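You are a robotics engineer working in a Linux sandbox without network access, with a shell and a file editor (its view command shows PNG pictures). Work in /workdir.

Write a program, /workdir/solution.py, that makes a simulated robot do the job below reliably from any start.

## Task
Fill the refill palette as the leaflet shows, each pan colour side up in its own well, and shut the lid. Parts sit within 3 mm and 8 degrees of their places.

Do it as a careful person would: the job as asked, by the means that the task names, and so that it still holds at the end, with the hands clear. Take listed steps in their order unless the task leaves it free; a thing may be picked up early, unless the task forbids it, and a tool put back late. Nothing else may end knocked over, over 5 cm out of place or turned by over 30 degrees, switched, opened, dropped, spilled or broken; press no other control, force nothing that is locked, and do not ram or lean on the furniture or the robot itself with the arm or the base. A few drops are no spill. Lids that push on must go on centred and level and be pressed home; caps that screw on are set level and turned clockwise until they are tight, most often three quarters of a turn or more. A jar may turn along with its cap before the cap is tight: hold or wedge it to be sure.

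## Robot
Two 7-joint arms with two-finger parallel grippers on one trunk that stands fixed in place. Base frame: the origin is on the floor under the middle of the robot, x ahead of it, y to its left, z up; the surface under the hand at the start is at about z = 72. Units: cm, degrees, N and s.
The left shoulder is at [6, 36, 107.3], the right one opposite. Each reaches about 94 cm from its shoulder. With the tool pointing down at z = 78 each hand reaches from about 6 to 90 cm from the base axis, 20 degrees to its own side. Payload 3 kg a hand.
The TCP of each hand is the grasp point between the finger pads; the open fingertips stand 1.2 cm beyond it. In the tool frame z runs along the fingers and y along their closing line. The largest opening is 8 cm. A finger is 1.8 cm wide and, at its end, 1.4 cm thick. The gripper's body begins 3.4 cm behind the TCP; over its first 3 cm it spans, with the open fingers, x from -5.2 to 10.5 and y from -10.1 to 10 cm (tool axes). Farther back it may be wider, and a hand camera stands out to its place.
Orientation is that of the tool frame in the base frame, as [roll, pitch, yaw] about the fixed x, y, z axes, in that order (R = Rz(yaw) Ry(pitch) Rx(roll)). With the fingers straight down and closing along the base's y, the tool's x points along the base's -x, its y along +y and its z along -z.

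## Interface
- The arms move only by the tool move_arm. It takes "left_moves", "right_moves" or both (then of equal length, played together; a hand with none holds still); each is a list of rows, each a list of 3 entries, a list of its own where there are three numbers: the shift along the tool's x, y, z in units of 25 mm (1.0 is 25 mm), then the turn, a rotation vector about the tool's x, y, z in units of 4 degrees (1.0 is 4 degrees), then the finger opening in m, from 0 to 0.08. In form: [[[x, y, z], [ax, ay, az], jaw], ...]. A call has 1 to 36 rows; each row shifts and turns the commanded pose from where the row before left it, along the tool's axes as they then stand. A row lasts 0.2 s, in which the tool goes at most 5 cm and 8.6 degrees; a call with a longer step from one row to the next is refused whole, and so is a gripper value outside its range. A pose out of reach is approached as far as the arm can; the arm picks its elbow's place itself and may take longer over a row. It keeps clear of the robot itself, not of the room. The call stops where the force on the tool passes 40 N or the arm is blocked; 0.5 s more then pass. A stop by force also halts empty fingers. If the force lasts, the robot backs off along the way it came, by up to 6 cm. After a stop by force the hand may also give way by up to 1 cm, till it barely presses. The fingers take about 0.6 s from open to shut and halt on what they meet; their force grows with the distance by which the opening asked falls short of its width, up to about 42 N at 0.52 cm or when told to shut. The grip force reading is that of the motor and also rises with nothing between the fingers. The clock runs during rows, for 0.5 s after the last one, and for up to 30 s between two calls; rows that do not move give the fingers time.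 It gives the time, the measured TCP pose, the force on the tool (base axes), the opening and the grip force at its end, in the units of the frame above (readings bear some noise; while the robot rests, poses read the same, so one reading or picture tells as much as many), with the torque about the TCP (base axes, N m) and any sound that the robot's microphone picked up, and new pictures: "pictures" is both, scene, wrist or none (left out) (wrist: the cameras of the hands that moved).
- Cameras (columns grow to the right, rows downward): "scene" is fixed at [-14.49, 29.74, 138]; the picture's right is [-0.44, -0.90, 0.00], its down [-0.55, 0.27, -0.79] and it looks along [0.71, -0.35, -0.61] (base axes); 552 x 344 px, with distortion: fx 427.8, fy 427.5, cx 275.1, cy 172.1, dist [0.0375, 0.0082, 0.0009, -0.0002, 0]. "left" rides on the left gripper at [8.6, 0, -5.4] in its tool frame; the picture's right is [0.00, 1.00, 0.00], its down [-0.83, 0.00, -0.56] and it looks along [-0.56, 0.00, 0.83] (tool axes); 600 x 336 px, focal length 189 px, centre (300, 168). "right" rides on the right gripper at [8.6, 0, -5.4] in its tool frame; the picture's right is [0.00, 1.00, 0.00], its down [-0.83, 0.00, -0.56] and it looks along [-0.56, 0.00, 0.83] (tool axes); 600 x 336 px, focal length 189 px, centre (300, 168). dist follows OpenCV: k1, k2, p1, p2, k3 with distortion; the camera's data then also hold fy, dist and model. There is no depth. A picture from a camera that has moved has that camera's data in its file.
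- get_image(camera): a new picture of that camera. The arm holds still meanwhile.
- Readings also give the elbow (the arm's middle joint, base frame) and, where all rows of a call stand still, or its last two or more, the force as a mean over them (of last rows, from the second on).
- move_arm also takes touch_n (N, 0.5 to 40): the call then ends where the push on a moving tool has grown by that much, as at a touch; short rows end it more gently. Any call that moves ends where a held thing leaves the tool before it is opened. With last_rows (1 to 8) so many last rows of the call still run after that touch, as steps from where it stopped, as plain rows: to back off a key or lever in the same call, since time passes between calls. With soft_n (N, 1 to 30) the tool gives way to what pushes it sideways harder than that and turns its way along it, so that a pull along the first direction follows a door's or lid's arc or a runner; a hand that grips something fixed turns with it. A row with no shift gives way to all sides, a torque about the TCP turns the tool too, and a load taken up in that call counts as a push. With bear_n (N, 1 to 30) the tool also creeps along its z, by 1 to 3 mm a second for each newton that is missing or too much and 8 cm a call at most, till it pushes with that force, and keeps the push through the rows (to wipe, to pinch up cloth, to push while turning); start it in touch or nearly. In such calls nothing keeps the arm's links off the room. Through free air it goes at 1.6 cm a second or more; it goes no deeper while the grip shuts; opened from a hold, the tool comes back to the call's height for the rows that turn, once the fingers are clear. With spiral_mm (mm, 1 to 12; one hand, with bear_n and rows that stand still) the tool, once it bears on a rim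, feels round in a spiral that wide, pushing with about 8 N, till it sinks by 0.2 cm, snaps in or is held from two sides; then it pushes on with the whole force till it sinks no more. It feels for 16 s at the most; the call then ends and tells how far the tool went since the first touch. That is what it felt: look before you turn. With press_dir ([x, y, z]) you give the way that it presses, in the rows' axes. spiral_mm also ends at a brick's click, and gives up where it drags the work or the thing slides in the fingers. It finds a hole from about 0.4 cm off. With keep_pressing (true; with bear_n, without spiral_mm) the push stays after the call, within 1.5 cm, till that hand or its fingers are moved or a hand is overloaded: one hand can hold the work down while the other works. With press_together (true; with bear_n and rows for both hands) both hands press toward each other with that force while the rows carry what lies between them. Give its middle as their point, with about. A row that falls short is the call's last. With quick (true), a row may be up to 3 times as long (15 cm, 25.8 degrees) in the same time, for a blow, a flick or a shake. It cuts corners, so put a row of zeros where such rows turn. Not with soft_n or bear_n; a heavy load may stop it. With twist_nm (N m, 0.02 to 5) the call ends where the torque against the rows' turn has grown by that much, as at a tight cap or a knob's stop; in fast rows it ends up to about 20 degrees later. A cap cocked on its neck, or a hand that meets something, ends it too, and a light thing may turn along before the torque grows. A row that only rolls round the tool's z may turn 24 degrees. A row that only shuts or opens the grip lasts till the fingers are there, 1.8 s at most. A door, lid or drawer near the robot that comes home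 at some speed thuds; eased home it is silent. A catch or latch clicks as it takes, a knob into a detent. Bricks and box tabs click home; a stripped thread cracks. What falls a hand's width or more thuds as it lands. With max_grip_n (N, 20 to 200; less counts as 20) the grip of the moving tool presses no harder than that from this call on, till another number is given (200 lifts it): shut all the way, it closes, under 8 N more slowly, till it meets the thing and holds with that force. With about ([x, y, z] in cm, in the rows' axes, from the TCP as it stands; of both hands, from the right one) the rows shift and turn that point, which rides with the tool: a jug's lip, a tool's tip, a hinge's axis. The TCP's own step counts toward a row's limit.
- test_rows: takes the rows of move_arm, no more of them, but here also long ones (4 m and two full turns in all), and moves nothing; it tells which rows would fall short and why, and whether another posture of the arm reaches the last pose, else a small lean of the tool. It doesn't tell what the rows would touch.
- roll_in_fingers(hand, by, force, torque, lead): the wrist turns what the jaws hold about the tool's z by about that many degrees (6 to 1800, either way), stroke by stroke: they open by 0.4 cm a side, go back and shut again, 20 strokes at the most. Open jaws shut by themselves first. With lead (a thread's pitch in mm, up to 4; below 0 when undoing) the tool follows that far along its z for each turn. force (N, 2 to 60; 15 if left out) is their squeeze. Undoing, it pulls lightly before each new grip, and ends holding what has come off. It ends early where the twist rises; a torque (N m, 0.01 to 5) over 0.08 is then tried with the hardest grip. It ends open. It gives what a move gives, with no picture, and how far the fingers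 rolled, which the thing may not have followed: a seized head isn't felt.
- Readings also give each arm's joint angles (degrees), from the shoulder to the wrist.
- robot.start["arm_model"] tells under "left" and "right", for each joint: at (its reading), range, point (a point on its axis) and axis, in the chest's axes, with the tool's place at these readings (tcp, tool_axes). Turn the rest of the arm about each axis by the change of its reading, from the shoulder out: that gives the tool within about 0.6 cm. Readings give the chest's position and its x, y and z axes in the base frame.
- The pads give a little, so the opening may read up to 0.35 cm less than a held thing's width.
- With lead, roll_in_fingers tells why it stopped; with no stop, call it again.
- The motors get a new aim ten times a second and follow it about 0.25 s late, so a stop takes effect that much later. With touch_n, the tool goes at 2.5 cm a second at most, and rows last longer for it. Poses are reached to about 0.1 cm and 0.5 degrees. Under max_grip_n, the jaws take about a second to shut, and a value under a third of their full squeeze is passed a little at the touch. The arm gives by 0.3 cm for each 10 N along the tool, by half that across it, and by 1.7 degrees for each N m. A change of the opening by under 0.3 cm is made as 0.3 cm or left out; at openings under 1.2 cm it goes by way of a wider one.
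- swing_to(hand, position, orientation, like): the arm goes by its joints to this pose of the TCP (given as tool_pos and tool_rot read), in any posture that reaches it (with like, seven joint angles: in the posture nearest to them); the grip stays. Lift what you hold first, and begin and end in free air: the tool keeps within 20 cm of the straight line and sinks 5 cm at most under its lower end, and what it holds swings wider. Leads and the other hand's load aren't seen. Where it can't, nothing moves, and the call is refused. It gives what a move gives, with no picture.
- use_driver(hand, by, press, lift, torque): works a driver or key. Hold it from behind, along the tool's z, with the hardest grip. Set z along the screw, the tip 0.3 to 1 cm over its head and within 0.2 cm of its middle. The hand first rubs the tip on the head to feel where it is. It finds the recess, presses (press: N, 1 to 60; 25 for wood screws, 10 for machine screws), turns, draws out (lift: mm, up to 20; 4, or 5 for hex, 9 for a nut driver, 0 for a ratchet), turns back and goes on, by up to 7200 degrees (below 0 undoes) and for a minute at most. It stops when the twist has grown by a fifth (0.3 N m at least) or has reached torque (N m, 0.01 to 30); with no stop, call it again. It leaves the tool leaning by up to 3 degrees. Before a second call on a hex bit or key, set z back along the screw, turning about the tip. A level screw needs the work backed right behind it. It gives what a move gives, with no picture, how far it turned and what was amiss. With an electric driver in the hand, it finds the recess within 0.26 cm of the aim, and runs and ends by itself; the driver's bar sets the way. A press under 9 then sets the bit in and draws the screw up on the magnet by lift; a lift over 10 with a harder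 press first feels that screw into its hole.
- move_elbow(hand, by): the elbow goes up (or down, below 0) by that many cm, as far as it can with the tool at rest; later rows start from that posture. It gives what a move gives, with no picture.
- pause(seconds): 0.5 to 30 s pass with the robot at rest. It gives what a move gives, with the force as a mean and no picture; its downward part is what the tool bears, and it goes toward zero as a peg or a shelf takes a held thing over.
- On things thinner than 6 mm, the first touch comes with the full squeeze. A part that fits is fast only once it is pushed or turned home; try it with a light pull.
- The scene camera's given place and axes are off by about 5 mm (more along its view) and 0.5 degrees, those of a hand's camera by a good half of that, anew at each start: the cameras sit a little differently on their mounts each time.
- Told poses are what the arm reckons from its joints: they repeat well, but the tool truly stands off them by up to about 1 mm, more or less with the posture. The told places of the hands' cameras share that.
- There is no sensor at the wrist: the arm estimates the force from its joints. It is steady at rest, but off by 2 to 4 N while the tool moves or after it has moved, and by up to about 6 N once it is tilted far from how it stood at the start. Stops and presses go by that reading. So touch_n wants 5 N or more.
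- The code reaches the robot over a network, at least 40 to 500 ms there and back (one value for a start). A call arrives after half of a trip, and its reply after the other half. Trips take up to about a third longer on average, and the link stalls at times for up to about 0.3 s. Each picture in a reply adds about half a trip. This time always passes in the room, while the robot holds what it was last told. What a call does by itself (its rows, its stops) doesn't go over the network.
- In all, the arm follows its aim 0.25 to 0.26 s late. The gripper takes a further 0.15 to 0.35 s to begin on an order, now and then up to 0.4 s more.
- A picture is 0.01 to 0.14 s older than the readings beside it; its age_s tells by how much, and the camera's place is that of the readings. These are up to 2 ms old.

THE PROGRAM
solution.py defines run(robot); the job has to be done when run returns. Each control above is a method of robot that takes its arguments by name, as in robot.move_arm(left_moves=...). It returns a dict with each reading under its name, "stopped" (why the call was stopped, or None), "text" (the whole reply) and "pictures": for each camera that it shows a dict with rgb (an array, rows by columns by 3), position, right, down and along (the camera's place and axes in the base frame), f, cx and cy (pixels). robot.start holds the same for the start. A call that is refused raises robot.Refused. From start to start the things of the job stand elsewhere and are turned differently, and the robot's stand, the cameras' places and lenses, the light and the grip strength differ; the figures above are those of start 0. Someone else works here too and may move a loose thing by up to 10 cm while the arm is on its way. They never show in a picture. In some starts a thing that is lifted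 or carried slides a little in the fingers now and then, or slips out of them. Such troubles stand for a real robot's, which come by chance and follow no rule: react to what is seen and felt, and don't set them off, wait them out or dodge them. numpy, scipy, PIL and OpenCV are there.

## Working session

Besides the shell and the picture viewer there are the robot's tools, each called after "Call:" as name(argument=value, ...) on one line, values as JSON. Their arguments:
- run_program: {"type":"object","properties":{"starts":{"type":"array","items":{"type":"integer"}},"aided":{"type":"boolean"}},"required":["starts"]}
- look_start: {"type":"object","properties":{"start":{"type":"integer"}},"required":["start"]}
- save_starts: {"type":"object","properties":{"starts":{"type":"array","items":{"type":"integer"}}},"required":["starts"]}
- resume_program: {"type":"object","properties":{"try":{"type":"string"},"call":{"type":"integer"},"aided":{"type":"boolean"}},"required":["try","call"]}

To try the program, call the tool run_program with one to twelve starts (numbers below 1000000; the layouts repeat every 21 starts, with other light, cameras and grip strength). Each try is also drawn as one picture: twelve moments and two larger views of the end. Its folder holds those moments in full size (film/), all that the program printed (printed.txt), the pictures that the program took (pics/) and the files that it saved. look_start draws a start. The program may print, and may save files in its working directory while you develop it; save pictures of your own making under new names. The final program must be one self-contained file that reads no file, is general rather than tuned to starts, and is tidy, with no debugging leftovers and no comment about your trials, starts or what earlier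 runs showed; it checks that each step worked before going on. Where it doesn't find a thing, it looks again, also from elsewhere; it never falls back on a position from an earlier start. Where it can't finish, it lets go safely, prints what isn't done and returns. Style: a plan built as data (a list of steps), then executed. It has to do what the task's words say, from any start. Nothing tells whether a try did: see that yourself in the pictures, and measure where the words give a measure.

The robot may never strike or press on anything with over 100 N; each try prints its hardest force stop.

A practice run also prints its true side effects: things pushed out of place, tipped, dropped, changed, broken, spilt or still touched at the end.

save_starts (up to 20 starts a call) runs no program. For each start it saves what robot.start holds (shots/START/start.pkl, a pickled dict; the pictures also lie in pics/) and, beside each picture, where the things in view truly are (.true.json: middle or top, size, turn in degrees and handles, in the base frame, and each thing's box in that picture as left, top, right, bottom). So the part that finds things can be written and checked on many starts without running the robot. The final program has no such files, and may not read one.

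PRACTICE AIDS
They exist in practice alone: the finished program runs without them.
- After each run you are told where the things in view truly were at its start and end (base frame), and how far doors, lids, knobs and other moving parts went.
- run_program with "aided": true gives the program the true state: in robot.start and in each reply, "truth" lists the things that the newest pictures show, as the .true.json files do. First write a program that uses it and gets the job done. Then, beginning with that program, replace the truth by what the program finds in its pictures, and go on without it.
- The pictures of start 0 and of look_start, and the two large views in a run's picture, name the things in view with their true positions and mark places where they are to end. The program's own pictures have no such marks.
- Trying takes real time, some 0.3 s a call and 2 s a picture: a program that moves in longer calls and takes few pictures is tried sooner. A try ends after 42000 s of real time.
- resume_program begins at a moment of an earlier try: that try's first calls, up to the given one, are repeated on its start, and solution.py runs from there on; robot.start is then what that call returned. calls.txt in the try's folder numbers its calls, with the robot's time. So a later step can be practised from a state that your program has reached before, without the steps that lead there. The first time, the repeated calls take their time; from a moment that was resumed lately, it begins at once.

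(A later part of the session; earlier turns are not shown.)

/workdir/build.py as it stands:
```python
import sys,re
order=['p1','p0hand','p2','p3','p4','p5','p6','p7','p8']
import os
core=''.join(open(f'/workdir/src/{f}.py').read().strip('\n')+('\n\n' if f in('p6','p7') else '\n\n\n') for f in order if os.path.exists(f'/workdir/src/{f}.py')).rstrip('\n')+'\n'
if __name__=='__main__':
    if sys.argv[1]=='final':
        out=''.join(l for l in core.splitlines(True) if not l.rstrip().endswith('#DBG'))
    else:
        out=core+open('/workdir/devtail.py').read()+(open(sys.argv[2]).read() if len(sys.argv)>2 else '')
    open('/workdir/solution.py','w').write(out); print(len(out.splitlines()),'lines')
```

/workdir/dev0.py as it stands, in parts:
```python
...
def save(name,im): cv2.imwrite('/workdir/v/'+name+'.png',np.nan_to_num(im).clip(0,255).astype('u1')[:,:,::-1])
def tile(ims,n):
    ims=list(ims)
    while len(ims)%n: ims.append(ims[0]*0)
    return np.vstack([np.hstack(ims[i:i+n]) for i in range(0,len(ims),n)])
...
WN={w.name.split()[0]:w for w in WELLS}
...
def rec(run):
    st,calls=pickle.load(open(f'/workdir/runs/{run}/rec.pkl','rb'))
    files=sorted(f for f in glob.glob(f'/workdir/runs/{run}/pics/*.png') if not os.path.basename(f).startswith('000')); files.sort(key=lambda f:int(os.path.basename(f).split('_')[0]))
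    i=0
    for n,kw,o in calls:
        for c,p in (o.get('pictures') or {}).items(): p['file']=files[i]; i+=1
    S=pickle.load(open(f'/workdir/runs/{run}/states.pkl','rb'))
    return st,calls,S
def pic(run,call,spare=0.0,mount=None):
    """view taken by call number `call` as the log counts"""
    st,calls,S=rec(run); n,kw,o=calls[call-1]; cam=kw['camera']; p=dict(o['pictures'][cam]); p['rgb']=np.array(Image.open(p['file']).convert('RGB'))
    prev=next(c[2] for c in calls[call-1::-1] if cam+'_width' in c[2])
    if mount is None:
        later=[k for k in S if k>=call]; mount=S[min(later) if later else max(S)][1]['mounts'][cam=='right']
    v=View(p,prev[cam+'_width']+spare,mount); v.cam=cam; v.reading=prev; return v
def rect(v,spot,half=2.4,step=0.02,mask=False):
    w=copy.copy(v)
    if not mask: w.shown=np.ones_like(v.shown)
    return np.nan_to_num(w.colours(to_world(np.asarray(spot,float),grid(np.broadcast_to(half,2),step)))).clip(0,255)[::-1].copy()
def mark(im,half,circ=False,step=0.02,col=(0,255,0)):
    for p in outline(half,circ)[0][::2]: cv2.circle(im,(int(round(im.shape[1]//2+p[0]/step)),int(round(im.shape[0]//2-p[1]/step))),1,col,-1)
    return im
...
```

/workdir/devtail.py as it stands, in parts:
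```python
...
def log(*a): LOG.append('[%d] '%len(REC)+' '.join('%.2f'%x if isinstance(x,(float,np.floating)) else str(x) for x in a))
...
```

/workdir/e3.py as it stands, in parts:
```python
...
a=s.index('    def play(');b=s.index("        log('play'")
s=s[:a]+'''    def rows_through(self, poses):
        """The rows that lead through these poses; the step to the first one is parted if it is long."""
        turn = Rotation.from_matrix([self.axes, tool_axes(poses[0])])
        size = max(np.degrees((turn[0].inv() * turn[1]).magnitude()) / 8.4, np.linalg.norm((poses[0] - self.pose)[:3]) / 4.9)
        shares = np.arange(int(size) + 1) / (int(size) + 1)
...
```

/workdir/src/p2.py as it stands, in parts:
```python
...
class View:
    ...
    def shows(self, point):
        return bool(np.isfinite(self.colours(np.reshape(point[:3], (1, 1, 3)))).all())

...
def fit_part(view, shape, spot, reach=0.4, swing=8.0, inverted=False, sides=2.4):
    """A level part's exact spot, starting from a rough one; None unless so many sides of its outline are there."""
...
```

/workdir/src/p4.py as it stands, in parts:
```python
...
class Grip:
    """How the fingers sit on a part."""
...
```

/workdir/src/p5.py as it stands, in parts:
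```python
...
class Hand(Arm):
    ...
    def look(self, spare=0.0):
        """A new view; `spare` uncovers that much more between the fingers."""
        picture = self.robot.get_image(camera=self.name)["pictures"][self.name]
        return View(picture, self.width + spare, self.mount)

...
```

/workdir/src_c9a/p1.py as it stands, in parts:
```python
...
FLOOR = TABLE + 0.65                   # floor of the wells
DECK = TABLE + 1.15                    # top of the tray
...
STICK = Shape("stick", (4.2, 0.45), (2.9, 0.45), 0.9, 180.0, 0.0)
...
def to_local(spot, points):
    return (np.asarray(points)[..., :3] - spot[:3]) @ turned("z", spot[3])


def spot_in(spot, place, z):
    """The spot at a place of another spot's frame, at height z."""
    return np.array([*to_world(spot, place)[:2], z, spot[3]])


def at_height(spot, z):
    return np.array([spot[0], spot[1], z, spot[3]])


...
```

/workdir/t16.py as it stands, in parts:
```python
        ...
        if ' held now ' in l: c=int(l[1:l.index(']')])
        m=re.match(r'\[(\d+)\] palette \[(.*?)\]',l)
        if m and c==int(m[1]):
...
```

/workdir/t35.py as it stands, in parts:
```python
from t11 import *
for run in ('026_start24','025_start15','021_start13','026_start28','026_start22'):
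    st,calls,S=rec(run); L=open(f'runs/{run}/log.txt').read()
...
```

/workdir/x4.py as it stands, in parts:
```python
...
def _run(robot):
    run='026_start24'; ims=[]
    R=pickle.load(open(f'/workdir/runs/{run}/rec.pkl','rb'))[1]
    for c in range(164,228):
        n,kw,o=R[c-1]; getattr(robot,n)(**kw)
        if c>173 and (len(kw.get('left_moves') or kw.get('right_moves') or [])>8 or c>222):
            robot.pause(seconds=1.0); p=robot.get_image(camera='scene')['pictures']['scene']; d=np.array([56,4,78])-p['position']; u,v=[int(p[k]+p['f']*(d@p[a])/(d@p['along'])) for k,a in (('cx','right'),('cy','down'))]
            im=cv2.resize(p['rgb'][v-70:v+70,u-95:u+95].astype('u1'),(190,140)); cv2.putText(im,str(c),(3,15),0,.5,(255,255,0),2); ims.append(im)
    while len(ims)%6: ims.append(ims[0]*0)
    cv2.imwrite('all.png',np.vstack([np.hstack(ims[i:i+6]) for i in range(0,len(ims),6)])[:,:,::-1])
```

```bash
cd /workdir && cat dev0.py; ls runs/031_start53/pics | sed -n 1,5p; ls runs/031_start53/pics | wc -l; du -sh runs; df -h . | tail -1
```

```text
import sys,pickle,time,os
from build import core
exec(compile(core+open('/workdir/devtail.py').read(),'core','exec'))
from vis0 import survey,load
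np.set_printoptions(suppress=True,linewidth=200,precision=2)
TR=pickle.load(open('/workdir/v/truth.pkl','rb'))
def views_of(S,tags,mount=np.zeros(6)): return [View(S[t],S[t]['reading'][S[t]['cam']+'_width'],mount) for t in tags]
SV=['s0','s1','s2','s3','s4','s5']
def save(name,im): cv2.imwrite('/workdir/v/'+name+'.png',np.nan_to_num(im).clip(0,255).astype('u1')[:,:,::-1])
def tile(ims,n):
    ims=list(ims)
    while len(ims)%n: ims.append(ims[0]*0)
    return np.vstack([np.hstack(ims[i:i+n]) for i in range(0,len(ims),n)])
def drawbox(im,v,b,col):
    c=b.corners(); p=v.project(c)
    for i in range(8):
        for j in (1,2,4):
            if not i&j and ((c[[i,i|j]]-v.position)@v.axes[:,2]>1).all(): cv2.line(im,tuple((p[i]*8).astype(int).tolist()),tuple((p[i|j]*8).astype(int).tolist()),col,1,cv2.LINE_AA,3)
import glob,json
from PIL import Image
def record(run):
    """start, calls with pictures restored"""
    st,calls=pickle.load(open(f'/workdir/runs/{run}/rec.pkl','rb'))
    files=sorted(f for f in glob.glob(f'/workdir/runs/{run}/pics/*.png') if not os.path.basename(f).startswith('000')); files.sort(key=lambda f:int(os.path.basename(f).split('_')[0]))
    i=0
    for n,kw,o in calls:
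        for c,p in (o.get('pictures') or {}).items():
            p['rgb']=np.array(Image.open(files[i]).convert('RGB')); p['file']=files[i]; i+=1
    return st,calls
class Replay:
    class Refused(Exception): pass
    def __init__(s,run): s.start,s.calls=record(run); s.i=0
    def __getattr__(s,n):
        def call(**kw):
            m,k,o=s.calls[s.i]; assert m==n,(s.i,m,n); s.i+=1; return o
        return call
def fk(model,q):
    P=np.array(model['point'],float); A=np.array(model['axis'],float); tcp=np.array(model['tcp'],float)
    for i in range(7):
        R=Rotation.from_rotvec(A[i]*(q[i]-model['at'][i]),degrees=True).as_matrix()
        P[i+1:]=(P[i+1:]-P[i])@R.T+P[i]; A[i+1:]=A[i+1:]@R.T; tcp=R@(tcp-P[i])+P[i]
    return P,A,tcp
def world_job(w,run='009_start5'):
    class R: start=pickle.load(open(f'/workdir/runs/{run}/rec.pkl','rb'))[0]; Refused=KeyboardInterrupt
    job=Job(R); job.palette=w['palette']; job.lid=w['lid']; job.leaflet=w['leaflet']; job.light=w['light']
    job.clutter=[Box(*b) for b in w['clutter']]; job.loose={x:w['loose'][x.name] for x in WELLS if x.name in w['loose']}
    job.safe_places=np.array(w.get("safe") or [s[:2] for s in job.loose.values()])
    return job
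def topview(job,k=5,extra=()):
    im=np.full((110*k,100*k,3),255,'u1')
    def px(p): return np.stack([(p[...,0]-15)*k,(55-p[...,1])*k],-1)
    def box(b,col,fill=False):
        h=cv2.convexHull((px(b.corners())*8).astype(np.int32))
        cv2.polylines(im,[h],True,col,1,cv2.LINE_AA,3)
    for b in sorted(job.clutter,key=lambda b:b.corners()[:,2].max()):
        h=(b.corners()[:,2].max()-72)/18; box(b,(int(255*h),0,int(255*(1-h))))
    for b in job.upright()+job.tray_boxes(): box(b,(120,120,120))
    box(lid_box(job.palette,job.lid),(0,160,0))
    for w,s in job.loose.items():
        h=cv2.convexHull((px(job.part_box(w,s).corners())*8).astype(np.int32)); cv2.fillConvexPoly(im,h,w.colour,cv2.LINE_AA,3); box(job.part_box(w,s),(0,0,0))
    for a in job.hands: cv2.circle(im,tuple(px(a.shoulder).astype(int).tolist()),80*k,(200,200,0),1)
    return im
def why(job,hand,pose,boxes,opening):
    pose=np.atleast_2d(pose); fingers=FINGER_BALLS+[0,opening/2,0,-0.35]
    balls=np.vstack([HAND_BALLS,fingers,fingers*[1,-1,1,1]]); axes=tool_axes(pose)
    links,th,slack=hand.links(pose,axes)
    c=np.concatenate([pose[:,None,:3]+balls[:,:3]@axes.transpose(0,2,1),links],1)[0]; r=np.r_[balls[:,3],np.full(links.shape[1],th)]
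    d=np.array([b.distance(c)-r for b in boxes]); i,j=np.unravel_index(d.argmin(),d.shape)
    return 'slack %.0f room %.2f box %s half %s ball %s'%(slack[0],d[i,j],boxes[i].middle.round(0),boxes[i].half.round(1),balls[j].round(1) if j<len(balls) else 'link%d'%(j-len(balls)))
WN={w.name.split()[0]:w for w in WELLS}
import re,functools
@functools.lru_cache(4)
def rec(run):
    st,calls=pickle.load(open(f'/workdir/runs/{run}/rec.pkl','rb'))
    files=sorted(f for f in glob.glob(f'/workdir/runs/{run}/pics/*.png') if not os.path.basename(f).startswith('000')); files.sort(key=lambda f:int(os.path.basename(f).split('_')[0]))
    i=0
    for n,kw,o in calls:
        for c,p in (o.get('pictures') or {}).items(): p['file']=files[i]; i+=1
    S=pickle.load(open(f'/workdir/runs/{run}/states.pkl','rb'))
    return st,calls,S
def pic(run,call,spare=0.0,mount=None):
    """view taken by call number `call` as the log counts"""
    st,calls,S=rec(run); n,kw,o=calls[call-1]; cam=kw['camera']; p=dict(o['pictures'][cam]); p['rgb']=np.array(Image.open(p['file']).convert('RGB'))
    prev=next(c[2] for c in calls[call-1::-1] if cam+'_width' in c[2])
    if mount is None:
        later=[k for k in S if k>=call]; mount=S[min(later) if later else max(S)][1]['mounts'][cam=='right']
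    v=View(p,prev[cam+'_width']+spare,mount); v.cam=cam; v.reading=prev; return v
def rect(v,spot,half=2.4,step=0.02,mask=False):
    w=copy.copy(v)
    if not mask: w.shown=np.ones_like(v.shown)
    return np.nan_to_num(w.colours(to_world(np.asarray(spot,float),grid(np.broadcast_to(half,2),step)))).clip(0,255)[::-1].copy()
def mark(im,half,circ=False,step=0.02,col=(0,255,0)):
    for p in outline(half,circ)[0][::2]: cv2.circle(im,(int(round(im.shape[1]//2+p[0]/step)),int(round(im.shape[0]//2-p[1]/step))),1,col,-1)
    return im
def fits(run):
    out=[]
    for l in open(f'/workdir/runs/{run}/log.txt'):
        m=re.match(r'\[(\d+)\] fit (\w+) \[(.*?)\] \[(.*?)\] (\S+) (\S+) (\S+)',l)
        if m: out.append((int(m[1]),{'square':SQUARE,'round':ROUND,'stick':STICK}[m[2]],np.array(m[3].split(),float),float(m[6]),float(m[7])))
    return out
000_left.json
000_left.png
000_right.json
000_right.png
000_scene.json
252
1.4G	runs
/dev/vda        252G  3.1G   79G   4% /
```

```bash
cd /workdir && cat > t38.py <<'EOF'
from dev0 import *
run=sys.argv[1]; well=WN[sys.argv[2]]
st,calls,S=rec(run)
pal={}
for l in open(f'runs/{run}/log.txt'):
    m=re.match(r'\[(\d+)\] palette \[(.*?)\]',l)
    if m: pal.setdefault(int(m[1]),[]).append(np.array(m[2].split(),float))
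rows=[]
for c in map(int,sys.argv[3:]):
    P=at_height(np.mean(pal[c],0),FLOOR)
    ks=[k for k in range(c,0,-1) if calls[k-1][0]=='get_image'][:3][::-1]
    top=spot_in(P,well.place,DECK)
    for k in ks:
        v=pic(run,k)
        im=rect(v,top,(5.2,1.3),0.025)
        mark(im,(4.4,0.6),step=0.025)
        cv2.putText(im,'%d '%k+str(to_local(top,v.position).round(0)),(2,10),0,0.35,(255,0,0))
        rows.append(im)
save('a',tile(rows,3))
EOF
python t38.py 031_start53 second 481 522 562 607 642
```

```text
(no output)
```

View /workdir/v/a.png

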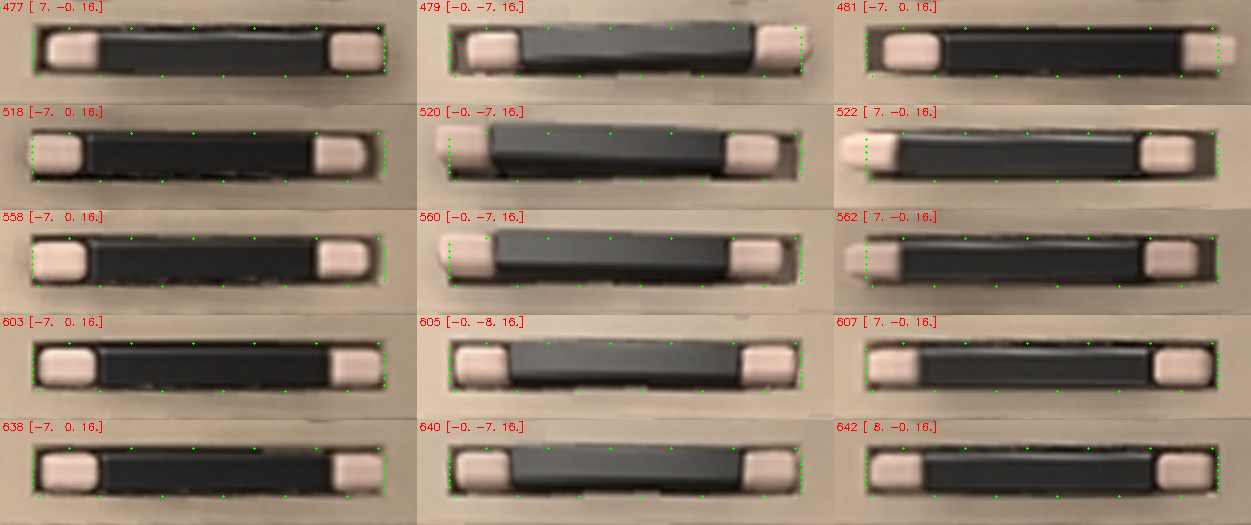

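```bash
cd /workdir && cat > t39.py <<'EOF'
import glob,re,sys,numpy as np,collections
np.set_printoptions(suppress=True,precision=2,linewidth=200)
def load(prefixes):
    seqs=[]
    for f in sorted(sum([glob.glob(f'runs/{p}*/log.txt') for p in prefixes],[])):
        cur=None
        for l in open(f):
            m=re.match(r'\[(\d+)\] SEAT (.*?) (left|right) Grip\(tilt=(-?\d+), shift=([\d.]+).*?\[(.*?)\] \[(.*?)\]',l)
            if m: cur=dict(run=f.split('/')[1],call=int(m[1]),name=m[2],hand=m[3],tilt=int(m[4]),shift=float(m[5]),z=[],off=[],slide=None,target=np.array(m[7].split(),float),source=np.array(m[6].split(),float)); seqs.append(cur); cur['kind']='stick' if 'applic' in m[2] else 'square' if 'pan' in m[2] else 'round'
            m=re.match(r'\[\d+\] held now \[(.*?)\] \[(.*?)\]',l)
            if m: cur['slide']=np.array(m[2].split(),float)
            m=re.match(r'\[\d+\] down \[(.*?)\] \((.*?), (.*?)\) ?(\S*)',l)
            if m:
                e=np.array(m[1].split(),float); h=np.radians(cur['target'][3]); c,s=np.cos(h),np.sin(h)
                cur['z'].append(e[2]); cur['off'].append((float(m[2])+float(m[4] or 0.05)+c*e[0]+s*e[1],float(m[3])-s*e[0]+c*e[1]))
    return [s for s in seqs if s['z']]
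if __name__=='__main__':
    S=load(sys.argv[2:])
    rows=[]
    for s in S:
        if s['kind']!=sys.argv[1]: continue
        sl=s['slide'][0] if s['slide'] is not None else np.nan
        used=sl/2 if sl<0 else 0
        rows.append((s['off'][0][0]-used+np.nan_to_num(sl),s['off'][0][0]-used,sl,s['off'][0][1],s['z'][0],s['hand'][0],s['tilt'],s['run'][-2:]))
    for r in sorted(rows): print('%5.2f %5.2f sl %5.2f y %5.2f z %5.2f %s %d %s'%r)
EOF
python t39.py stick 025 026 031 | pr -2 -t -w 130
```

```text
-0.26  0.27 sl -0.53 y	0.01 z	0.37 l 12 52			  0.08	0.08 sl	 0.00 y	 0.01 z	 0.04 r 0 21
-0.10  0.17 sl -0.27 y	0.03 z	0.44 r 0 52			  0.09	0.08 sl	 0.01 y	 0.05 z	 0.06 r 0 59
-0.07  0.20 sl -0.27 y -0.05 z	0.37 l -4 47			  0.09	0.09 sl	 0.00 y	 0.04 z	 0.42 r 0 39
-0.07 -0.04 sl -0.03 y -0.03 z	0.33 r 0 52			  0.09	0.01 sl	 0.08 y	 0.02 z	 0.12 l 0 53
-0.07 -0.05 sl -0.02 y -0.02 z	0.44 l 0 61			  0.09	0.05 sl	 0.04 y -0.02 z	 0.14 l 0 48
-0.05 -0.01 sl -0.04 y -0.02 z	0.02 l 0 46			  0.09	0.04 sl	 0.05 y	 0.01 z	 0.01 l 0 28
-0.03  0.01 sl -0.04 y -0.04 z	0.03 r 0 61			  0.10 -0.02 sl	 0.12 y -0.00 z	 0.06 l 0 46
-0.01  0.10 sl -0.11 y -0.03 z	0.01 l 0 24			  0.10	0.07 sl	 0.03 y -0.01 z	 0.15 l 0 20
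-0.01  0.00 sl -0.01 y	0.01 z	0.11 r 0 52			  0.10	0.08 sl	 0.02 y -0.01 z	 0.07 r 0 t8
-0.00 -0.03 sl	0.03 y -0.06 z	0.03 l 0 56			  0.10	0.12 sl -0.02 y	 0.03 z -0.02 l 0 50
-0.00  0.04 sl -0.04 y -0.00 z	0.09 l 0 24			  0.10	0.04 sl	 0.06 y -0.04 z	 0.17 l 0 44
 0.00  0.10 sl -0.10 y -0.04 z	0.02 r 0 39			  0.10	0.17 sl -0.07 y -0.04 z	 0.23 l 0 59
 0.00 -0.02 sl	0.02 y -0.01 z	0.05 r 0 61			  0.10	0.07 sl	 0.03 y	 0.03 z	 0.09 l 0 59
 0.00  0.01 sl -0.01 y	0.03 z	0.13 r 0 30			  0.12	0.14 sl -0.02 y -0.04 z	 0.09 r 0 44
 0.02  0.02 sl	0.00 y -0.00 z	0.02 r 0 52			  0.12	0.06 sl	 0.06 y -0.02 z	 0.02 l 0 28
 0.02  0.02 sl	0.00 y -0.02 z	0.44 l 0 19			  0.13	0.04 sl	 0.09 y -0.00 z	 0.13 l -8 22
 0.02  0.02 sl	 nan y	0.02 z	0.02 r 0 28			  0.13	0.08 sl	 0.05 y	 0.00 z	 0.10 l 0 21
 0.03  0.06 sl -0.03 y -0.04 z	0.04 l 0 54			  0.13	0.08 sl	 0.05 y -0.04 z	 0.06 l 0 22
 0.04  0.05 sl -0.01 y	0.01 z	0.09 l -4 14			  0.14	0.12 sl	 0.02 y -0.02 z	 0.23 l 0 47
 0.04  0.03 sl	0.01 y -0.01 z	0.13 l 0 48			  0.14	0.08 sl	 0.06 y	 0.03 z	 0.13 r 0 30
 0.04  0.03 sl	0.01 y -0.02 z	0.17 l 0 20			  0.14	0.03 sl	 0.11 y	 0.01 z	 0.13 r 0 21
 0.04  0.09 sl -0.05 y -0.01 z	0.12 l 0 59			  0.14	0.06 sl	 0.08 y -0.08 z	 0.11 l 0 14
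 0.05  0.10 sl -0.05 y	0.00 z -0.02 r 0 t8			  0.14	0.15 sl -0.01 y -0.06 z	 0.30 l 0 47
 0.06  0.01 sl	0.05 y -0.01 z	0.11 r 0 15			  0.15	0.15 sl -0.00 y -0.04 z	 0.14 l 0 47
 0.06  0.06 sl	0.00 y	0.02 z	0.02 r 0 16			  0.17	0.13 sl	 0.04 y	 0.00 z	 0.25 l -4 53
 0.06  0.02 sl	0.04 y -0.01 z	0.09 l 0 56			  0.18	0.18 sl -0.00 y -0.01 z	 0.30 l 0 47
 0.06  0.02 sl	0.04 y	0.02 z	0.05 r 0 54			  0.20	0.00 sl	 0.20 y	 0.03 z -0.01 r 0 15
 0.07  0.02 sl	0.05 y	0.02 z	0.10 r 0 30			  0.21	0.22 sl -0.01 y	 0.01 z	 0.37 l 0 53
 0.07 -0.00 sl	0.07 y -0.02 z	0.04 r 0 55			  0.21	0.17 sl	 0.04 y -0.01 z	 0.19 l -4 53
 0.07  0.04 sl	0.03 y	0.01 z	0.12 l 0 22			  0.21	0.01 sl	 0.20 y -0.01 z -0.11 r -8 20
 0.07  0.03 sl	0.04 y	0.03 z	0.09 l 0 44			  0.22	0.12 sl	 0.10 y -0.04 z	 0.30 l -4 53
 0.07 -0.03 sl	0.10 y	0.02 z	0.05 r 0 50			  0.23	0.04 sl	 0.19 y -0.01 z	 0.01 l 0 16
 0.07  0.01 sl	0.06 y	0.06 z	0.14 l 0 20			  0.27	0.09 sl	 0.18 y	 0.01 z	 0.09 l 0 47
 0.07 -0.02 sl	0.09 y -0.01 z	0.03 l 12 48			  0.27	0.15 sl	 0.12 y	 0.02 z	 0.33 l 0 53
 0.08  0.05 sl	0.03 y -0.02 z	0.03 r 0 55			  0.32	0.28 sl	 0.04 y -0.06 z	 0.16 l 0 47
```

```bash
cd /workdir && cat > t40.py <<'EOF'
from dev0 import *
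def events(run,pat='applicator'):
    st,calls,S=rec(run); pal={}; out=[]
    for l in open(f'runs/{run}/log.txt'):
        m=re.match(r'\[(\d+)\] palette \[(.*?)\]',l)
        if m: pal.setdefault(int(m[1]),[]).append(np.array(m[2].split(),float))
        m=re.match(r'\[(\d+)\] seated finds (\w+) '+pat,l)
        if m and int(m[1]) in pal: out.append([int(m[1]),WN[m[2]],None])
        m=re.match(r'\[(\d+)\] seated\? (\w+) '+pat+' (.*)',l)
        if m and out: out[-1][2]=m[3]
    for c,well,res in out:
        P=at_height(np.mean(pal[c],0),FLOOR)
        ks=[k for k in range(c,c-14,-1) if calls[k-1][0]=='get_image' ][:4][::-1]
        vs=[v for v in (pic(run,k) for k in ks) if v.reading[v.cam+'_width']>7]
        yield c,well,res,P,vs
if __name__=='__main__':
    ims=[]; E=[]
    for run in sorted(os.path.basename(d) for p in sys.argv[1:] for d in glob.glob(f'runs/{p}*')):
        for c,well,res,P,vs in events(run):
            top=spot_in(P,well.place,FLOOR+0.9)
            f=[fit_part(v,STICK,top,0.7) for v in vs if v.shows(top)]
            x=np.array([to_local(top,s)[:2] if s is not None else (np.nan,np.nan) for s in f]).reshape(-1,2)
            E.append((run,c,well.name,res,x))
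    pickle.dump(E,open('v/sticks.pkl','wb'))
    for run,c,n,res,x in sorted(E,key=lambda e:np.nan_to_num(abs(np.nanmean(e[4][:,0])),nan=9)):
        print(run[-2:],c,n[0],' '.join('%.0f'%(100*a) for a in x[:,0]),'|',re.sub(r'\s+',' ',res or '-').replace('0.','.')[:40].replace('True','T').replace('False','F'))
EOF
python t40.py 026 031 2>/dev/null | pr -2 -t -w 140
```

```text
46 421 f 1 -1 nan | [-.22 .12 -.38] .07 .54 3 T			      54 469 f 10 3 0 8 | [ .03 .01 -.11] -.09 .58 4 T
30 497 s 5 -1 -4 | [ .01 -.04 -.24] -.24 .64 3 T		      54 469 s -6 -7 -5 -3 | [-.09 -.05 -.2 ] -.13 .60 4 T
61 663 f 1 2 -3 nan | [-.04 .02 -.11] .03 .39 4 F		      55 484 s 9 6 0 | [ .03 -.07 -.29] -.20 .53 3 T
44 419 f 3 2 -5 | [ .03 .05 -.48] -.38 .54 3 F			      47 743 s 4 4 6 8 | [ .03 -.05 -.21] -.17 .55 4 T
48 557 s -1 0 nan -0 | [-.08 .11 . ] .10 .59 4 F		      50 670 f -5 -5 -1 -11 | -
52 493 f nan 0 1 | [ .07 .08 -.08] .27 .41 3 F			      20 732 s 9 7 1 | [-.03 .12 -.36] -.35 .62 3 T
59 504 f -1 -3 2 | [ .09 -.06 -.14] .13 .57 3 F			      50 550 f -11 -8 2 | [-.06 .08 -.33] -.27 .60 3 T
48 409 s 0 1 1 | [-.1 .14 -.12] .11 .55 3 F			      47 664 s 3 nan 9 | [-.06 . -.14] -.05 .63 3 T
48 449 s 4 0 -1 | [ .07 .1 -.2 ] -.05 .52 3 T			      48 564 f -7 -6 -9 -2 | [-.04 .07 -.09] -.04 .57 3 T
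56 548 s 0 -1 -3 -0 | [ .02 -.02 -.22] -.12 .58 4 T		      39 399 s -9 -11 0 | [-.09 -.04 -.25] -.11 .60 3 T
30 569 s -1 1 0 -4 | [ .11 -.03 -.22] -.11 .58 4 T		      44 485 s 8 5 6 | [ .07 .04 -.36] -.31 .59 3 T
52 449 f -2 -0 -0 | [ .02 .13 -.05] .09 .41 3 F			      28 675 f 4 6 4 11 | [-.01 -.08 -.12] -.07 .68 4 T
53 742 s -2 -0 0 -2 | [ .01 -.01 -.2 ] -.13 .60 4 T		      48 385 f -6 -9 -6 | [-.06 .01 -.23] -.19 .54 3 T
20 830 f nan 2 -1 -5 | [-.01 -.06 -.19] .02 .47 4 T		      59 458 f -5 -13 -1 | [-.1 -.04 -.09] .08 .59 3 F
61 521 s -3 0 -1 | [-.06 . -.13] -.00 .51 3 T			      48 557 f -5 nan nan -9 | [-.02 .02 .05] .10 .59 4 F
55 581 f -2 nan 3 -6 | [-.01 .01 -.16] -.15 .50 4 T		      24 566 s 7 3 8 11 | [ .07 . -.21] -.17 .52 4 T
55 581 s -1 3 3 nan | [ .09 -.05 -.28] -.20 .51 4 T		      50 677 f -8 -12 -7 -2 | [-.08 .1 -.39] -.39 .63 3 T
30 569 f 2 -1 -5 -4 | [-. -.04 -.27] -.20 .56 4 T		      22 669 f 7 6 nan 9 | [ .06 .01 -.22] -.19 .51 4 T
61 456 f 1 2 3 | [.03 .07 .01] .12 .46 3 F			      50 670 s -7 -8 -9 nan | [-.06 .04 -.18] -.00 .53 4 T
44 606 s -2 -2 3 10 | [-.08 -.03 -.34] .03 .51 3 T		      59 541 f -9 -10 -5 | [ .01 -.09 -.14] .11 .57 3 F
20 830 s -0 4 nan 2 | -						      61 693 f -3 -7 -14 | -
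53 607 s -2 -3 -2 | [ .11 -.08 -.09] .22 .59 3 F		      21 490 f -7 -9 -9 | [ .01 .11 -.15] .05 .60 3 T
61 663 s -4 -2 -1 nan | [-.07 .06 -.14] -.09 .58 4 T		      47 512 f -12 -7 -6 | [-.19 .04 -.16] -.12 .58 3 T
47 743 f -3 -4 -5 1 | [-.03 .01 -.18] .00 .59 4 T		      22 669 s -6 -13 -7 -9 | [-.04 .03 -.2 ] .05 .53 4 T
46 536 f nan -1 -5 -1 | [-.04 .07 -.19] -.10 .63 4 T		      39 490 s -7 -15 -6 -8 | [-.02 -.06 -.36] -.34 .56 4 T
21 661 s 2 2 5 3 | [ . .03 -.17] -.14 .63 4 T			      59 654 s -8 -10 nan nan | [-.02 -.04 -.24] -.20 .63 4 T
59 654 f -0 -8 0 -3 | [-.17 -.03 -.27] -.25 .52 4 T		      53 742 f 21 18 -1 8 | [ .1 .03 -.12] .04 .57 4 T
61 686 s -3 -0 -6 -2 | [-.07 .04 -.18] -.10 .59 4 T		      46 536 s 14 9 11 nan | [ .18 -.01 -.27] -.27 .55 4 T
44 600 f nan nan 2 -8 | [ .01 .07 -.19] -.00 .47 4 T		      46 449 s 9 15 12 | [ .12 -.02 -.25] -.03 .64 3 T
20 836 s -2 2 1 10 | [-.1 -.1 -.31] -.15 .54 3 T		      52 535 f -10 -13 -15 | [-. .05 -.08] .14 .53 3 F
39 490 f 3 -4 7 6 | [-. .02 -.24] -.19 .54 4 T			      28 675 s 1 nan -29 nan | [-.16 .01 -.11] .25 .44 4 F
61 669 f nan -3 -1 -6 | [-.07 . -.19] -.10 .35 3 F		      47 590 s -12 -13 -18 | [-.19 -. -.03] .15 .60 3 F
21 661 f -5 0 -6 nan | [-.16 .07 -.19] .01 .54 4 T		      24 566 f nan nan 15 nan | [ .13 .01 -.19] -.07 .60 4 T
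53 642 s 3 0 7 | [ .13 -.06 -.13] .06 .54 3 T			      53 452 f 22 20 26 | [ .3 -.02 .03] .05 .60 3 T
48 572 s 5 4 2 | [ .01 .07 -.09] -.02 .58 3 T			      47 623 s -26 -25 -32 | [-.1 . .07] .52 .58 3 F
56 548 f 8 3 2 1 | [ .04 . -.2 ] -.02 .55 4 T			      53 481 s 28 27 32 | -
44 600 s 3 5 10 -3 | -						      47 553 s -26 nan -39 | [-.16 -. .07] .50 .63 3 F
52 699 s -3 -7 -3 | [-.01 -.03 -.05] .05 .45 3 T		      53 562 s -36 -35 -36 | [-.33 -.06 -.06] .08 .53 3 F
52 837 f -8 -5 -1 -6 | [ .01 .01 -.08] .08 .42 4 T		      47 475 f nan -32 -47 | [-.38 .05 .08] .21 .59 3 F
52 837 s -6 -3 -4 -7 | [-.12 .04 -.18] -.13 .56 4 T		      47 429 f -39 -41 -46 | -
28 682 s -4 -7 -3 -5 | [-.19 .09 -.13] .03 .62 3 T		      53 522 s -45 -44 -43 | [-.53 .01 -.12] .02 .56 3 F
28 555 s 2 7 5 | [-.09 .02 .03] .36 .53 3 F			      46 396 f	| -
22 490 f 0 9 6 | [ .13 -.04 -.21] -.03 .64 3 T			      52 579 s	| -
21 515 s -5 -4 -6 | [ .1 .01 -.09] .37 .54 3 F			      52 602 s	| -
44 462 f -7 -5 -3 | [-.04 .1 -.29] -.26 .60 3 T
```

```bash
cd /workdir && cat > t41.py <<'EOF'
from t40 import *
E=pickle.load(open('v/sticks.pkl','rb'))
lat=np.array([np.nanmedian(e[4][:,1]) for e in E if np.isfinite(e[4]).any()]); print(np.percentile(np.abs(lat),[50,90,97,100]))
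lat=np.concatenate([e[4][:,1] for e in E]); print(np.nanpercentile(np.abs(lat),[50,90,97,100]), np.isnan(lat).mean())
ims=[]
for run,cc,n in (('031_start53',452,'f'),('031_start53',742,'f'),('031_start47',590,'s'),('026_start28',675,'s'),('026_start24',566,'f'),('031_start46',536,'s'),('031_start48',557,'f'),('031_start50',670,'f')):
    for c,well,res,P,vs in events(run):
        if c==cc and well.name[0]==n:
            top=spot_in(P,well.place,DECK); row=[]
            for v in vs:
                im=rect(v,top,(5.0,1.2),0.03); mark(im,(4.4,0.6),step=0.03)
                cv2.putText(im,'%s %d '%(run[-2:],c)+str(to_local(top,v.position).round(0)),(2,10),0,0.35,(255,0,0)); row.append(im)
            ims+=row+[row[0]*0]*(4-len(row))
save('a',tile(ims,4))
EOF
python t41.py 2>/dev/null
```

```text
[0.13 0.36 0.41 0.42]
[0.15 0.43 0.55 0.7 ] 0.09570957095709572
```

View /workdir/v/a.png

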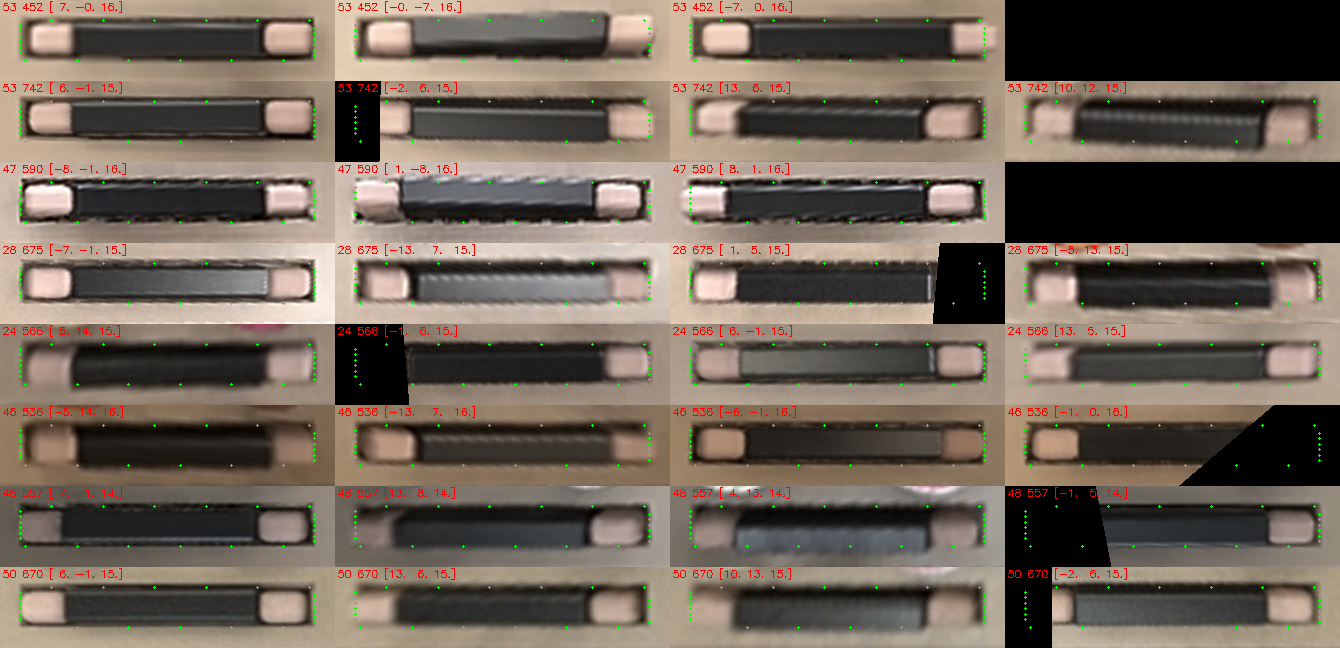

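```bash
cd /workdir && cat > t42.py <<'EOF'
import glob,re,sys,pickle,numpy as np
for f in sorted(sum([glob.glob(f'runs/{p}*/log.txt') for p in sys.argv[2:]],[])):
    st,calls=pickle.load(open(f.replace('log.txt','rec.pkl'),'rb')); seqs=[]
    for l in open(f):
        m=re.match(r'\[(\d+)\] SEAT (.*?) (left|right) Grip.*?\[(.*?)\] \[(.*?)\]',l)
        if m: name,hand,h=m[2],m[3],np.radians(float(m[5].split()[3])); cur=[]; seqs.append((m[1],name,hand,cur))
        m=re.match(r'\[(\d+)\] down \[(.*?)\]',l)
        if m:
            k=int(m[1]); a,b=calls[k-2][2],calls[k-1][2]
            dt=np.subtract(b[hand+'_wrist_torque'],a[hand+'_wrist_torque']); df=np.subtract(b[hand+'_wrist_force'],a[hand+'_wrist_force'])
            cur.append((float(m[2].split()[2]),dt@(np.sin(h),-np.cos(h),0),df@(np.cos(h),np.sin(h),0),df[2]))
    for c,name,hand,cur in seqs:
        if re.search(sys.argv[1],name) and cur and cur[0][0]>0.18: print(f[5:16],c,name[:5],hand[0],' | '.join('z%.2f t%.2f fx%.1f fz%.1f'%x for x in cur[:3]))
EOF
python t42.py applic 025 026 031
```

```text
025_start19 614 secon l z0.44 t0.34 fx-1.1 fz0.5 | z0.08 t0.10 fx-0.7 fz0.7
026_start39 373 secon r z0.42 t0.01 fx-0.3 fz-0.7 | z0.08 t0.02 fx-0.4 fz0.4
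031_start47 395 first l z0.37 t0.12 fx-1.1 fz0.3 | z0.16 t0.09 fx0.2 fz5.1
031_start47 445 first l z0.30 t-0.12 fx-0.6 fz0.2 | z0.14 t0.03 fx0.1 fz0.6
031_start47 525 secon l z0.30 t-0.11 fx-0.2 fz0.0 | z0.17 t-0.21 fx0.0 fz1.6
031_start47 635 secon l z0.23 t-0.03 fx0.4 fz1.1 | z0.28 t0.13 fx0.2 fz-0.1 | z0.11 t0.08 fx-0.3 fz1.7
031_start52 463 first r z0.33 t-0.32 fx1.7 fz1.3 | z0.03 t0.07 fx-0.6 fz2.8
031_start52 507 first r z0.44 t0.07 fx-1.2 fz0.4 | z0.03 t0.06 fx-1.0 fz-0.2
031_start52 666 secon l z0.37 t0.20 fx-0.6 fz-0.1 | z0.37 t-0.06 fx0.0 fz1.2 | z0.03 t-0.13 fx-0.1 fz1.6
031_start53 452 secon l z0.33 t-0.03 fx0.8 fz1.6 | z0.16 t0.21 fx-0.5 fz-1.0
031_start53 493 secon l z0.30 t-0.01 fx-0.2 fz-0.5 | z0.15 t-0.13 fx-0.7 fz4.2
031_start53 534 secon l z0.25 t0.07 fx0.2 fz0.2 | z0.15 t-0.01 fx-1.3 fz6.1
031_start53 573 secon l z0.37 t-0.08 fx-0.6 fz1.6 | z0.30 t0.23 fx-0.2 fz0.5 | z-0.01 t-0.11 fx-0.7 fz3.2
031_start53 618 secon l z0.19 t-0.26 fx1.3 fz1.5
031_start59 469 first l z0.23 t0.21 fx-1.3 fz0.3 | z0.29 t0.17 fx-1.0 fz-1.0 | z0.11 t0.07 fx-0.8 fz0.4
031_start61 487 secon l z0.44 t0.30 fx-0.8 fz1.1 | z0.07 t-0.24 fx0.6 fz0.7
```

```bash
cd /workdir && W=200 ./lg 031_start52 535 690 "SEAT|STAGE|held|FOUND|TROUBLE|put|jaws 0|PUSH|lid now|fit stick|TOUCH|stopped"; echo; W=250 ./lg 031_start50 0 260 "STAGE|FOUND|TROUBLE|PUSH|lid now|STEP"; W=1500 ./lg 031_start50 0 260 "found" | grep -o "found.\{60\}\|'bro': [^)]*)"
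```

```text
[535] FOUND first applicator [58.19 -17.9 73.49 81.66] 73.76 False
[535] STAGE first applicator right G12,0 0 [58.19 -17.9 74.43 261.66 12.] [66. -16. 73.84 261.66 12.] 27.82
[540] jaws 0.00 0.89 26.60 None [58.15 -17.91 74.55 261.52 12.1]
[540] held [-0.24 -0.04 1.04 -179.86] [-0.04 -0.01 0.12 -0.14 0.1] None
[544] put [0.06 0.04 0.03 -0.18 0.2] [66.06 -15.95 72.8 261.48]
[546] SEAT first applicator right G0,0 [66.06 -15.95 73.68 261.48 0.] [58.24 -17.93 74.33 261. 0.] 4.81
[548] fit stick [66.05 -16.07 72.9 261.5] [0.12 0.01] 0.02 [1. 1. 1. 1.] 0.02
[553] jaws 0.00 0.89 26.50 None [66.04 -16.1 73.69 261.4 -0.3]
[553] held [-0.03 -0. 0.79 0.1] [-0.01 -0.03 0.01 -0.1 -0.3] None
[556] fit stick [58.28 -17.86 75.57 259.85] [0. 0.02] -1.15 [0.92 0.75 1. 0.75] 0.05
[556] held now [-0.03 -0.02 0.79 -1.15] [0. -0.02 -0. -1.15]
[561] fit stick [58.18 -17.95 73.55 81.71] [-0.04 -0.03] 0.60 [1. 0.5 1. 0.58] 0.02
[561] STAGE second applicator left G0,0 -42 [31.15 -28.9 73.38 13. 0.] [66. -12. 73.38 13. 0.] 23.45
[567] fit stick [31.36 -29.29 72.9 57.68] [-0.2 -0.39] 2.68 [0.83 0.17 0.83 0.83] -0.03
[569] play left 4 [31.34 -29.36 74.18 15.6 -0.1] err [-0.02 -0.07 0.8 -0.08 -0.1] 3.91 [0.5, 0.0, 1.6] stopped in row 4 (left hand): the force on the tool changed by as much as was asked; the commande
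[571] TROUBLE set the second applicator into its well the fingers did not get it squarely
[579] FOUND second applicator [30.85 -29.11 72.53 57.08] 72.80 False
[579] STAGE second applicator left G0,0 55 [30.85 -29.11 73.38 112.08 0.] [66. -12. 73.38 112.08 0.] 25.74
[586] fit stick [30.25 -28.65 72.9 58.02] [0.07 0.75] 0.94 [0.83 0.58 0.42 1.] 0.04
[588] play left 4 [30.2 -28.72 74.14 112.8 0.1] err [-0.05 -0.07 0.76 -0.22 0.1] 5.21 [0.4, -1.6, 3.8] stopped in row 4 (left hand): the force on the tool changed by as much as was asked; the commande
[590] TROUBLE set the second applicator into its well the fingers did not get it squarely
[602] FOUND second applicator [30.91 -29.17 72.85 57.43] 73.12 False
[602] STAGE second applicator left G0,0 55 [30.91 -29.17 73.38 -67.57 0.] [66. -12. 73.38 -27.57 0.] 26.31
[603] TROUBLE set the second applicator into its well the left hand finds no way
[603] PUSH 111.93 55.00 left 3.00 [36.03 -8.55 85.99 -8.87 -0.] [51.6 -10.98 86.17 -8.87 -0.]
[604] jaws 0.00 0.05 0.10 None [33.99 34.98 114.02 180.1 -0.1]
[614] lid now 54.66
[614] STAGE highlighter left G0,0 0 [37.45 -4.75 73.48 195. 0.] [68. -4. 73.48 195. 0.] 17.11
[622] jaws 0.00 3.48 17.40 None [37.35 -4.74 73.48 194.7 0.2]
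[622] held [-0.04 0.1 0.48 -194.7] [-0.01 -0.11 0. -0.3 0.2] None
[626] put [0.03 -0.01 0. 0. -0.1] [68.07 -4. 73. 195.]
[628] STAGE bronzer left G-10,0 0 [39.1 -16.3 73.62 180. -10.] [32. -18. 73.62 180. -10.] 19.14
[634] jaws 0.00 3.43 17.10 None [39.06 -16.38 73.68 180.02 -10.4]
[634] held [0.1 -0.05 0.67 -180.02] [-0.03 0.05 0.06 0.02 -0.4] None
[638] play left 8 [32.03 -18.05 73.68 179.98 -9.9] err [0.03 -0.05 0.26 -0.02 0.1] 3.43 [1.5, -0.5, 3.2] stopped in row 8 (left hand): the force on the tool changed by as much as was asked; the comman
[638] put [0.03 -0.05 0.06 -0.02 0.1] [32.05 -18.05 73. 179.98]
[640] STAGE second applicator left G0,0 -42 [30.91 -29.17 73.38 195.43 0.] [34. -26. 73.38 175.43 0.] 24.15
[643] fit stick [31.02 -29.13 72.9 57.68] [0.09 -0.07] 0.25 [1. 0.08 1. 1.] -0.02
[647] jaws 0.00 0.91 27.30 None [30.96 -29.13 73.51 195.5 0.]
[647] held [-0.05 -0.01 0.61 -137.82] [-0.06 0. 0.13 -0.18 0.] None
[651] play left 8 [34.07 -26. 73.51 175.3 0.] err [0.07 0. 0.33 -0.13 0.] 0.91 [0.0, 0.4, 1.2] stopped in row 8 (left hand): the force on the tool changed by as much as was asked; the commanded pose n
[651] put [0.07 0. 0.13 -0.13 0.] [34.12 -26. 72.9 175.3]
[653] PUSH 54.66 111.93 left 2.75 [57.02 -11.83 86.13 -8.87 0.] [40.67 -9.28 86.81 -8.87 -0.]
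[654] jaws 0.00 0.10 0.10 None [34.02 -25.94 77.34 175.3 0.2]
[666] lid now 111.53
[666] SEAT second applicator left G12,0 [34.12 -26. 73.84 -4.7 12.] [59.92 -6.41 74.49 81.13 12.] 11.24
[669] fit stick [33.8 -26.02 72.9 174.7] [0.33 0.05] -0.60 [1. 0.92 1. 1.] -0.01
[672] jaws 0.00 0.89 26.90 None [33.79 -26. 73.88 -5.2 11.9]
[672] held [-0.2 0.02 0.96 179.9] [-0.01 0.02 0.04 0.1 -0.1] None
[677] fit stick [59.76 -6.98 75.64 81.04] [-0.54 -0.03] -0.16 [1. 0.92 0.33 0.75] 0.02
[677] held now [-0.73 0.03 0.85 -0.16] [-0.53 0.03 -0.11 -0.16]
[681] play left 7 [60.08 -6.15 74.89 81.18 12.] err [-0.01 0.02 0.52 0.12 0.2] 0.89 [1.5, -0.4, 1.5] stopped in row 7 (left hand): the force on the tool changed by as much as was asked; the commanded 
[684] play left 8 [60.08 -6.06 74.89 80.7 11.9] err [-0.03 -0.02 0.52 -0.36 0.1] 0.89 [0.9, -0.2, 0.7] stopped in row 6 (left hand): the force on the tool changed by as much as was asked; the commande
[690] play left 8 [60.04 -6.4 74.55 81.18 11.9] err [-0.03 -0.11 0.18 0.12 0.1] 0.89 [-0.3, -0.2, 2.2] stopped in row 8 (left hand): the force on the tool changed by as much as was asked; the commande

[0] STEP raise the hands
[7] STEP find the palette and its parts
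[33] STEP calibrate the right hand's camera
[46] STEP set the white pan into its well
[46] STAGE white pan right G35,0 -8 [86.05 -8.65 73.78 342. 35.] [78. 10. 73.78 382. 35.] 28.29
[80] STEP set the yellow pan into its well
[98] STEP set the orange pan into its well
[115] STEP set the red pan into its well
[134] STEP set the pink pan into its well
[134] STAGE pink pan right G-10,0 0 [76.75 -13.6 73.62 380. -10.] [52. 8. 73.62 380. -10.] 20.76
[176] STEP set the brown pan into its well
[176] PUSH 111.76 55.00 left 3.87 [58.11 -22.99 86.01 90.08 -0.] [58.09 -7.28 86.17 90.08 -0.]
[189] lid now 55.12
[189] TROUBLE set the brown pan into its well no hand can get at the brown pan
[209] PUSH 54.45 111.94 left 2.75 [57.93 -2.03 86.1 91. 0.] [58.22 -18.63 86.81 91. -0.]
[220] lid now 111.05
[220] PUSH 111.05 55.00 left 4.29 [58.29 -23.11 86.11 91. -0.] [58.02 -7.57 86.17 91. -0.]
[232] lid now 54.74
[232] STAGE brown pan right G10,0 0 [72.55 -20.65 73.62 260. 10.] [52. 6. 73.62 240. 10.] 19.59
[246] STAGE green pan right G0,0 8 [59.2 -22.75 73.48 248. 0.] [76. -26. 73.48 268. 0.] 21.62
[258] STAGE blue pan right G-10,0 0 [83.8 -21.7 73.62 200. -10.] [80. -22. 73.62 180. -10.] 20.61
found [57.75 -6. 72.65 179.5] 111.94 [50.25 -32.25 72. -184.53] 5
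'bro': ([44.8, 10.8, 73.0, 0.0], 0.41, 0.06)
found [57.83 -6.02 72.65 179.89] 111.76 [50.33 -32.27 72. -184.53
'bro': ([44.6, 11.3, 73.0, 0.0], 0.44, 0.07)
found [58. -6.25 72.65 181.] 54.47 [50.75 -32.5 72. -184.53] 30 {
'bro': ([44.8, 11.2, 73.0, 0.0], 0.46, 0.07)
found [58. -6.25 72.65 181.] 54.45 [50.5 -32.25 72. -184.53] 62 {
'bro': ([44.8, 11.2, 73.0, 0.0], 0.46, 0.06)
```

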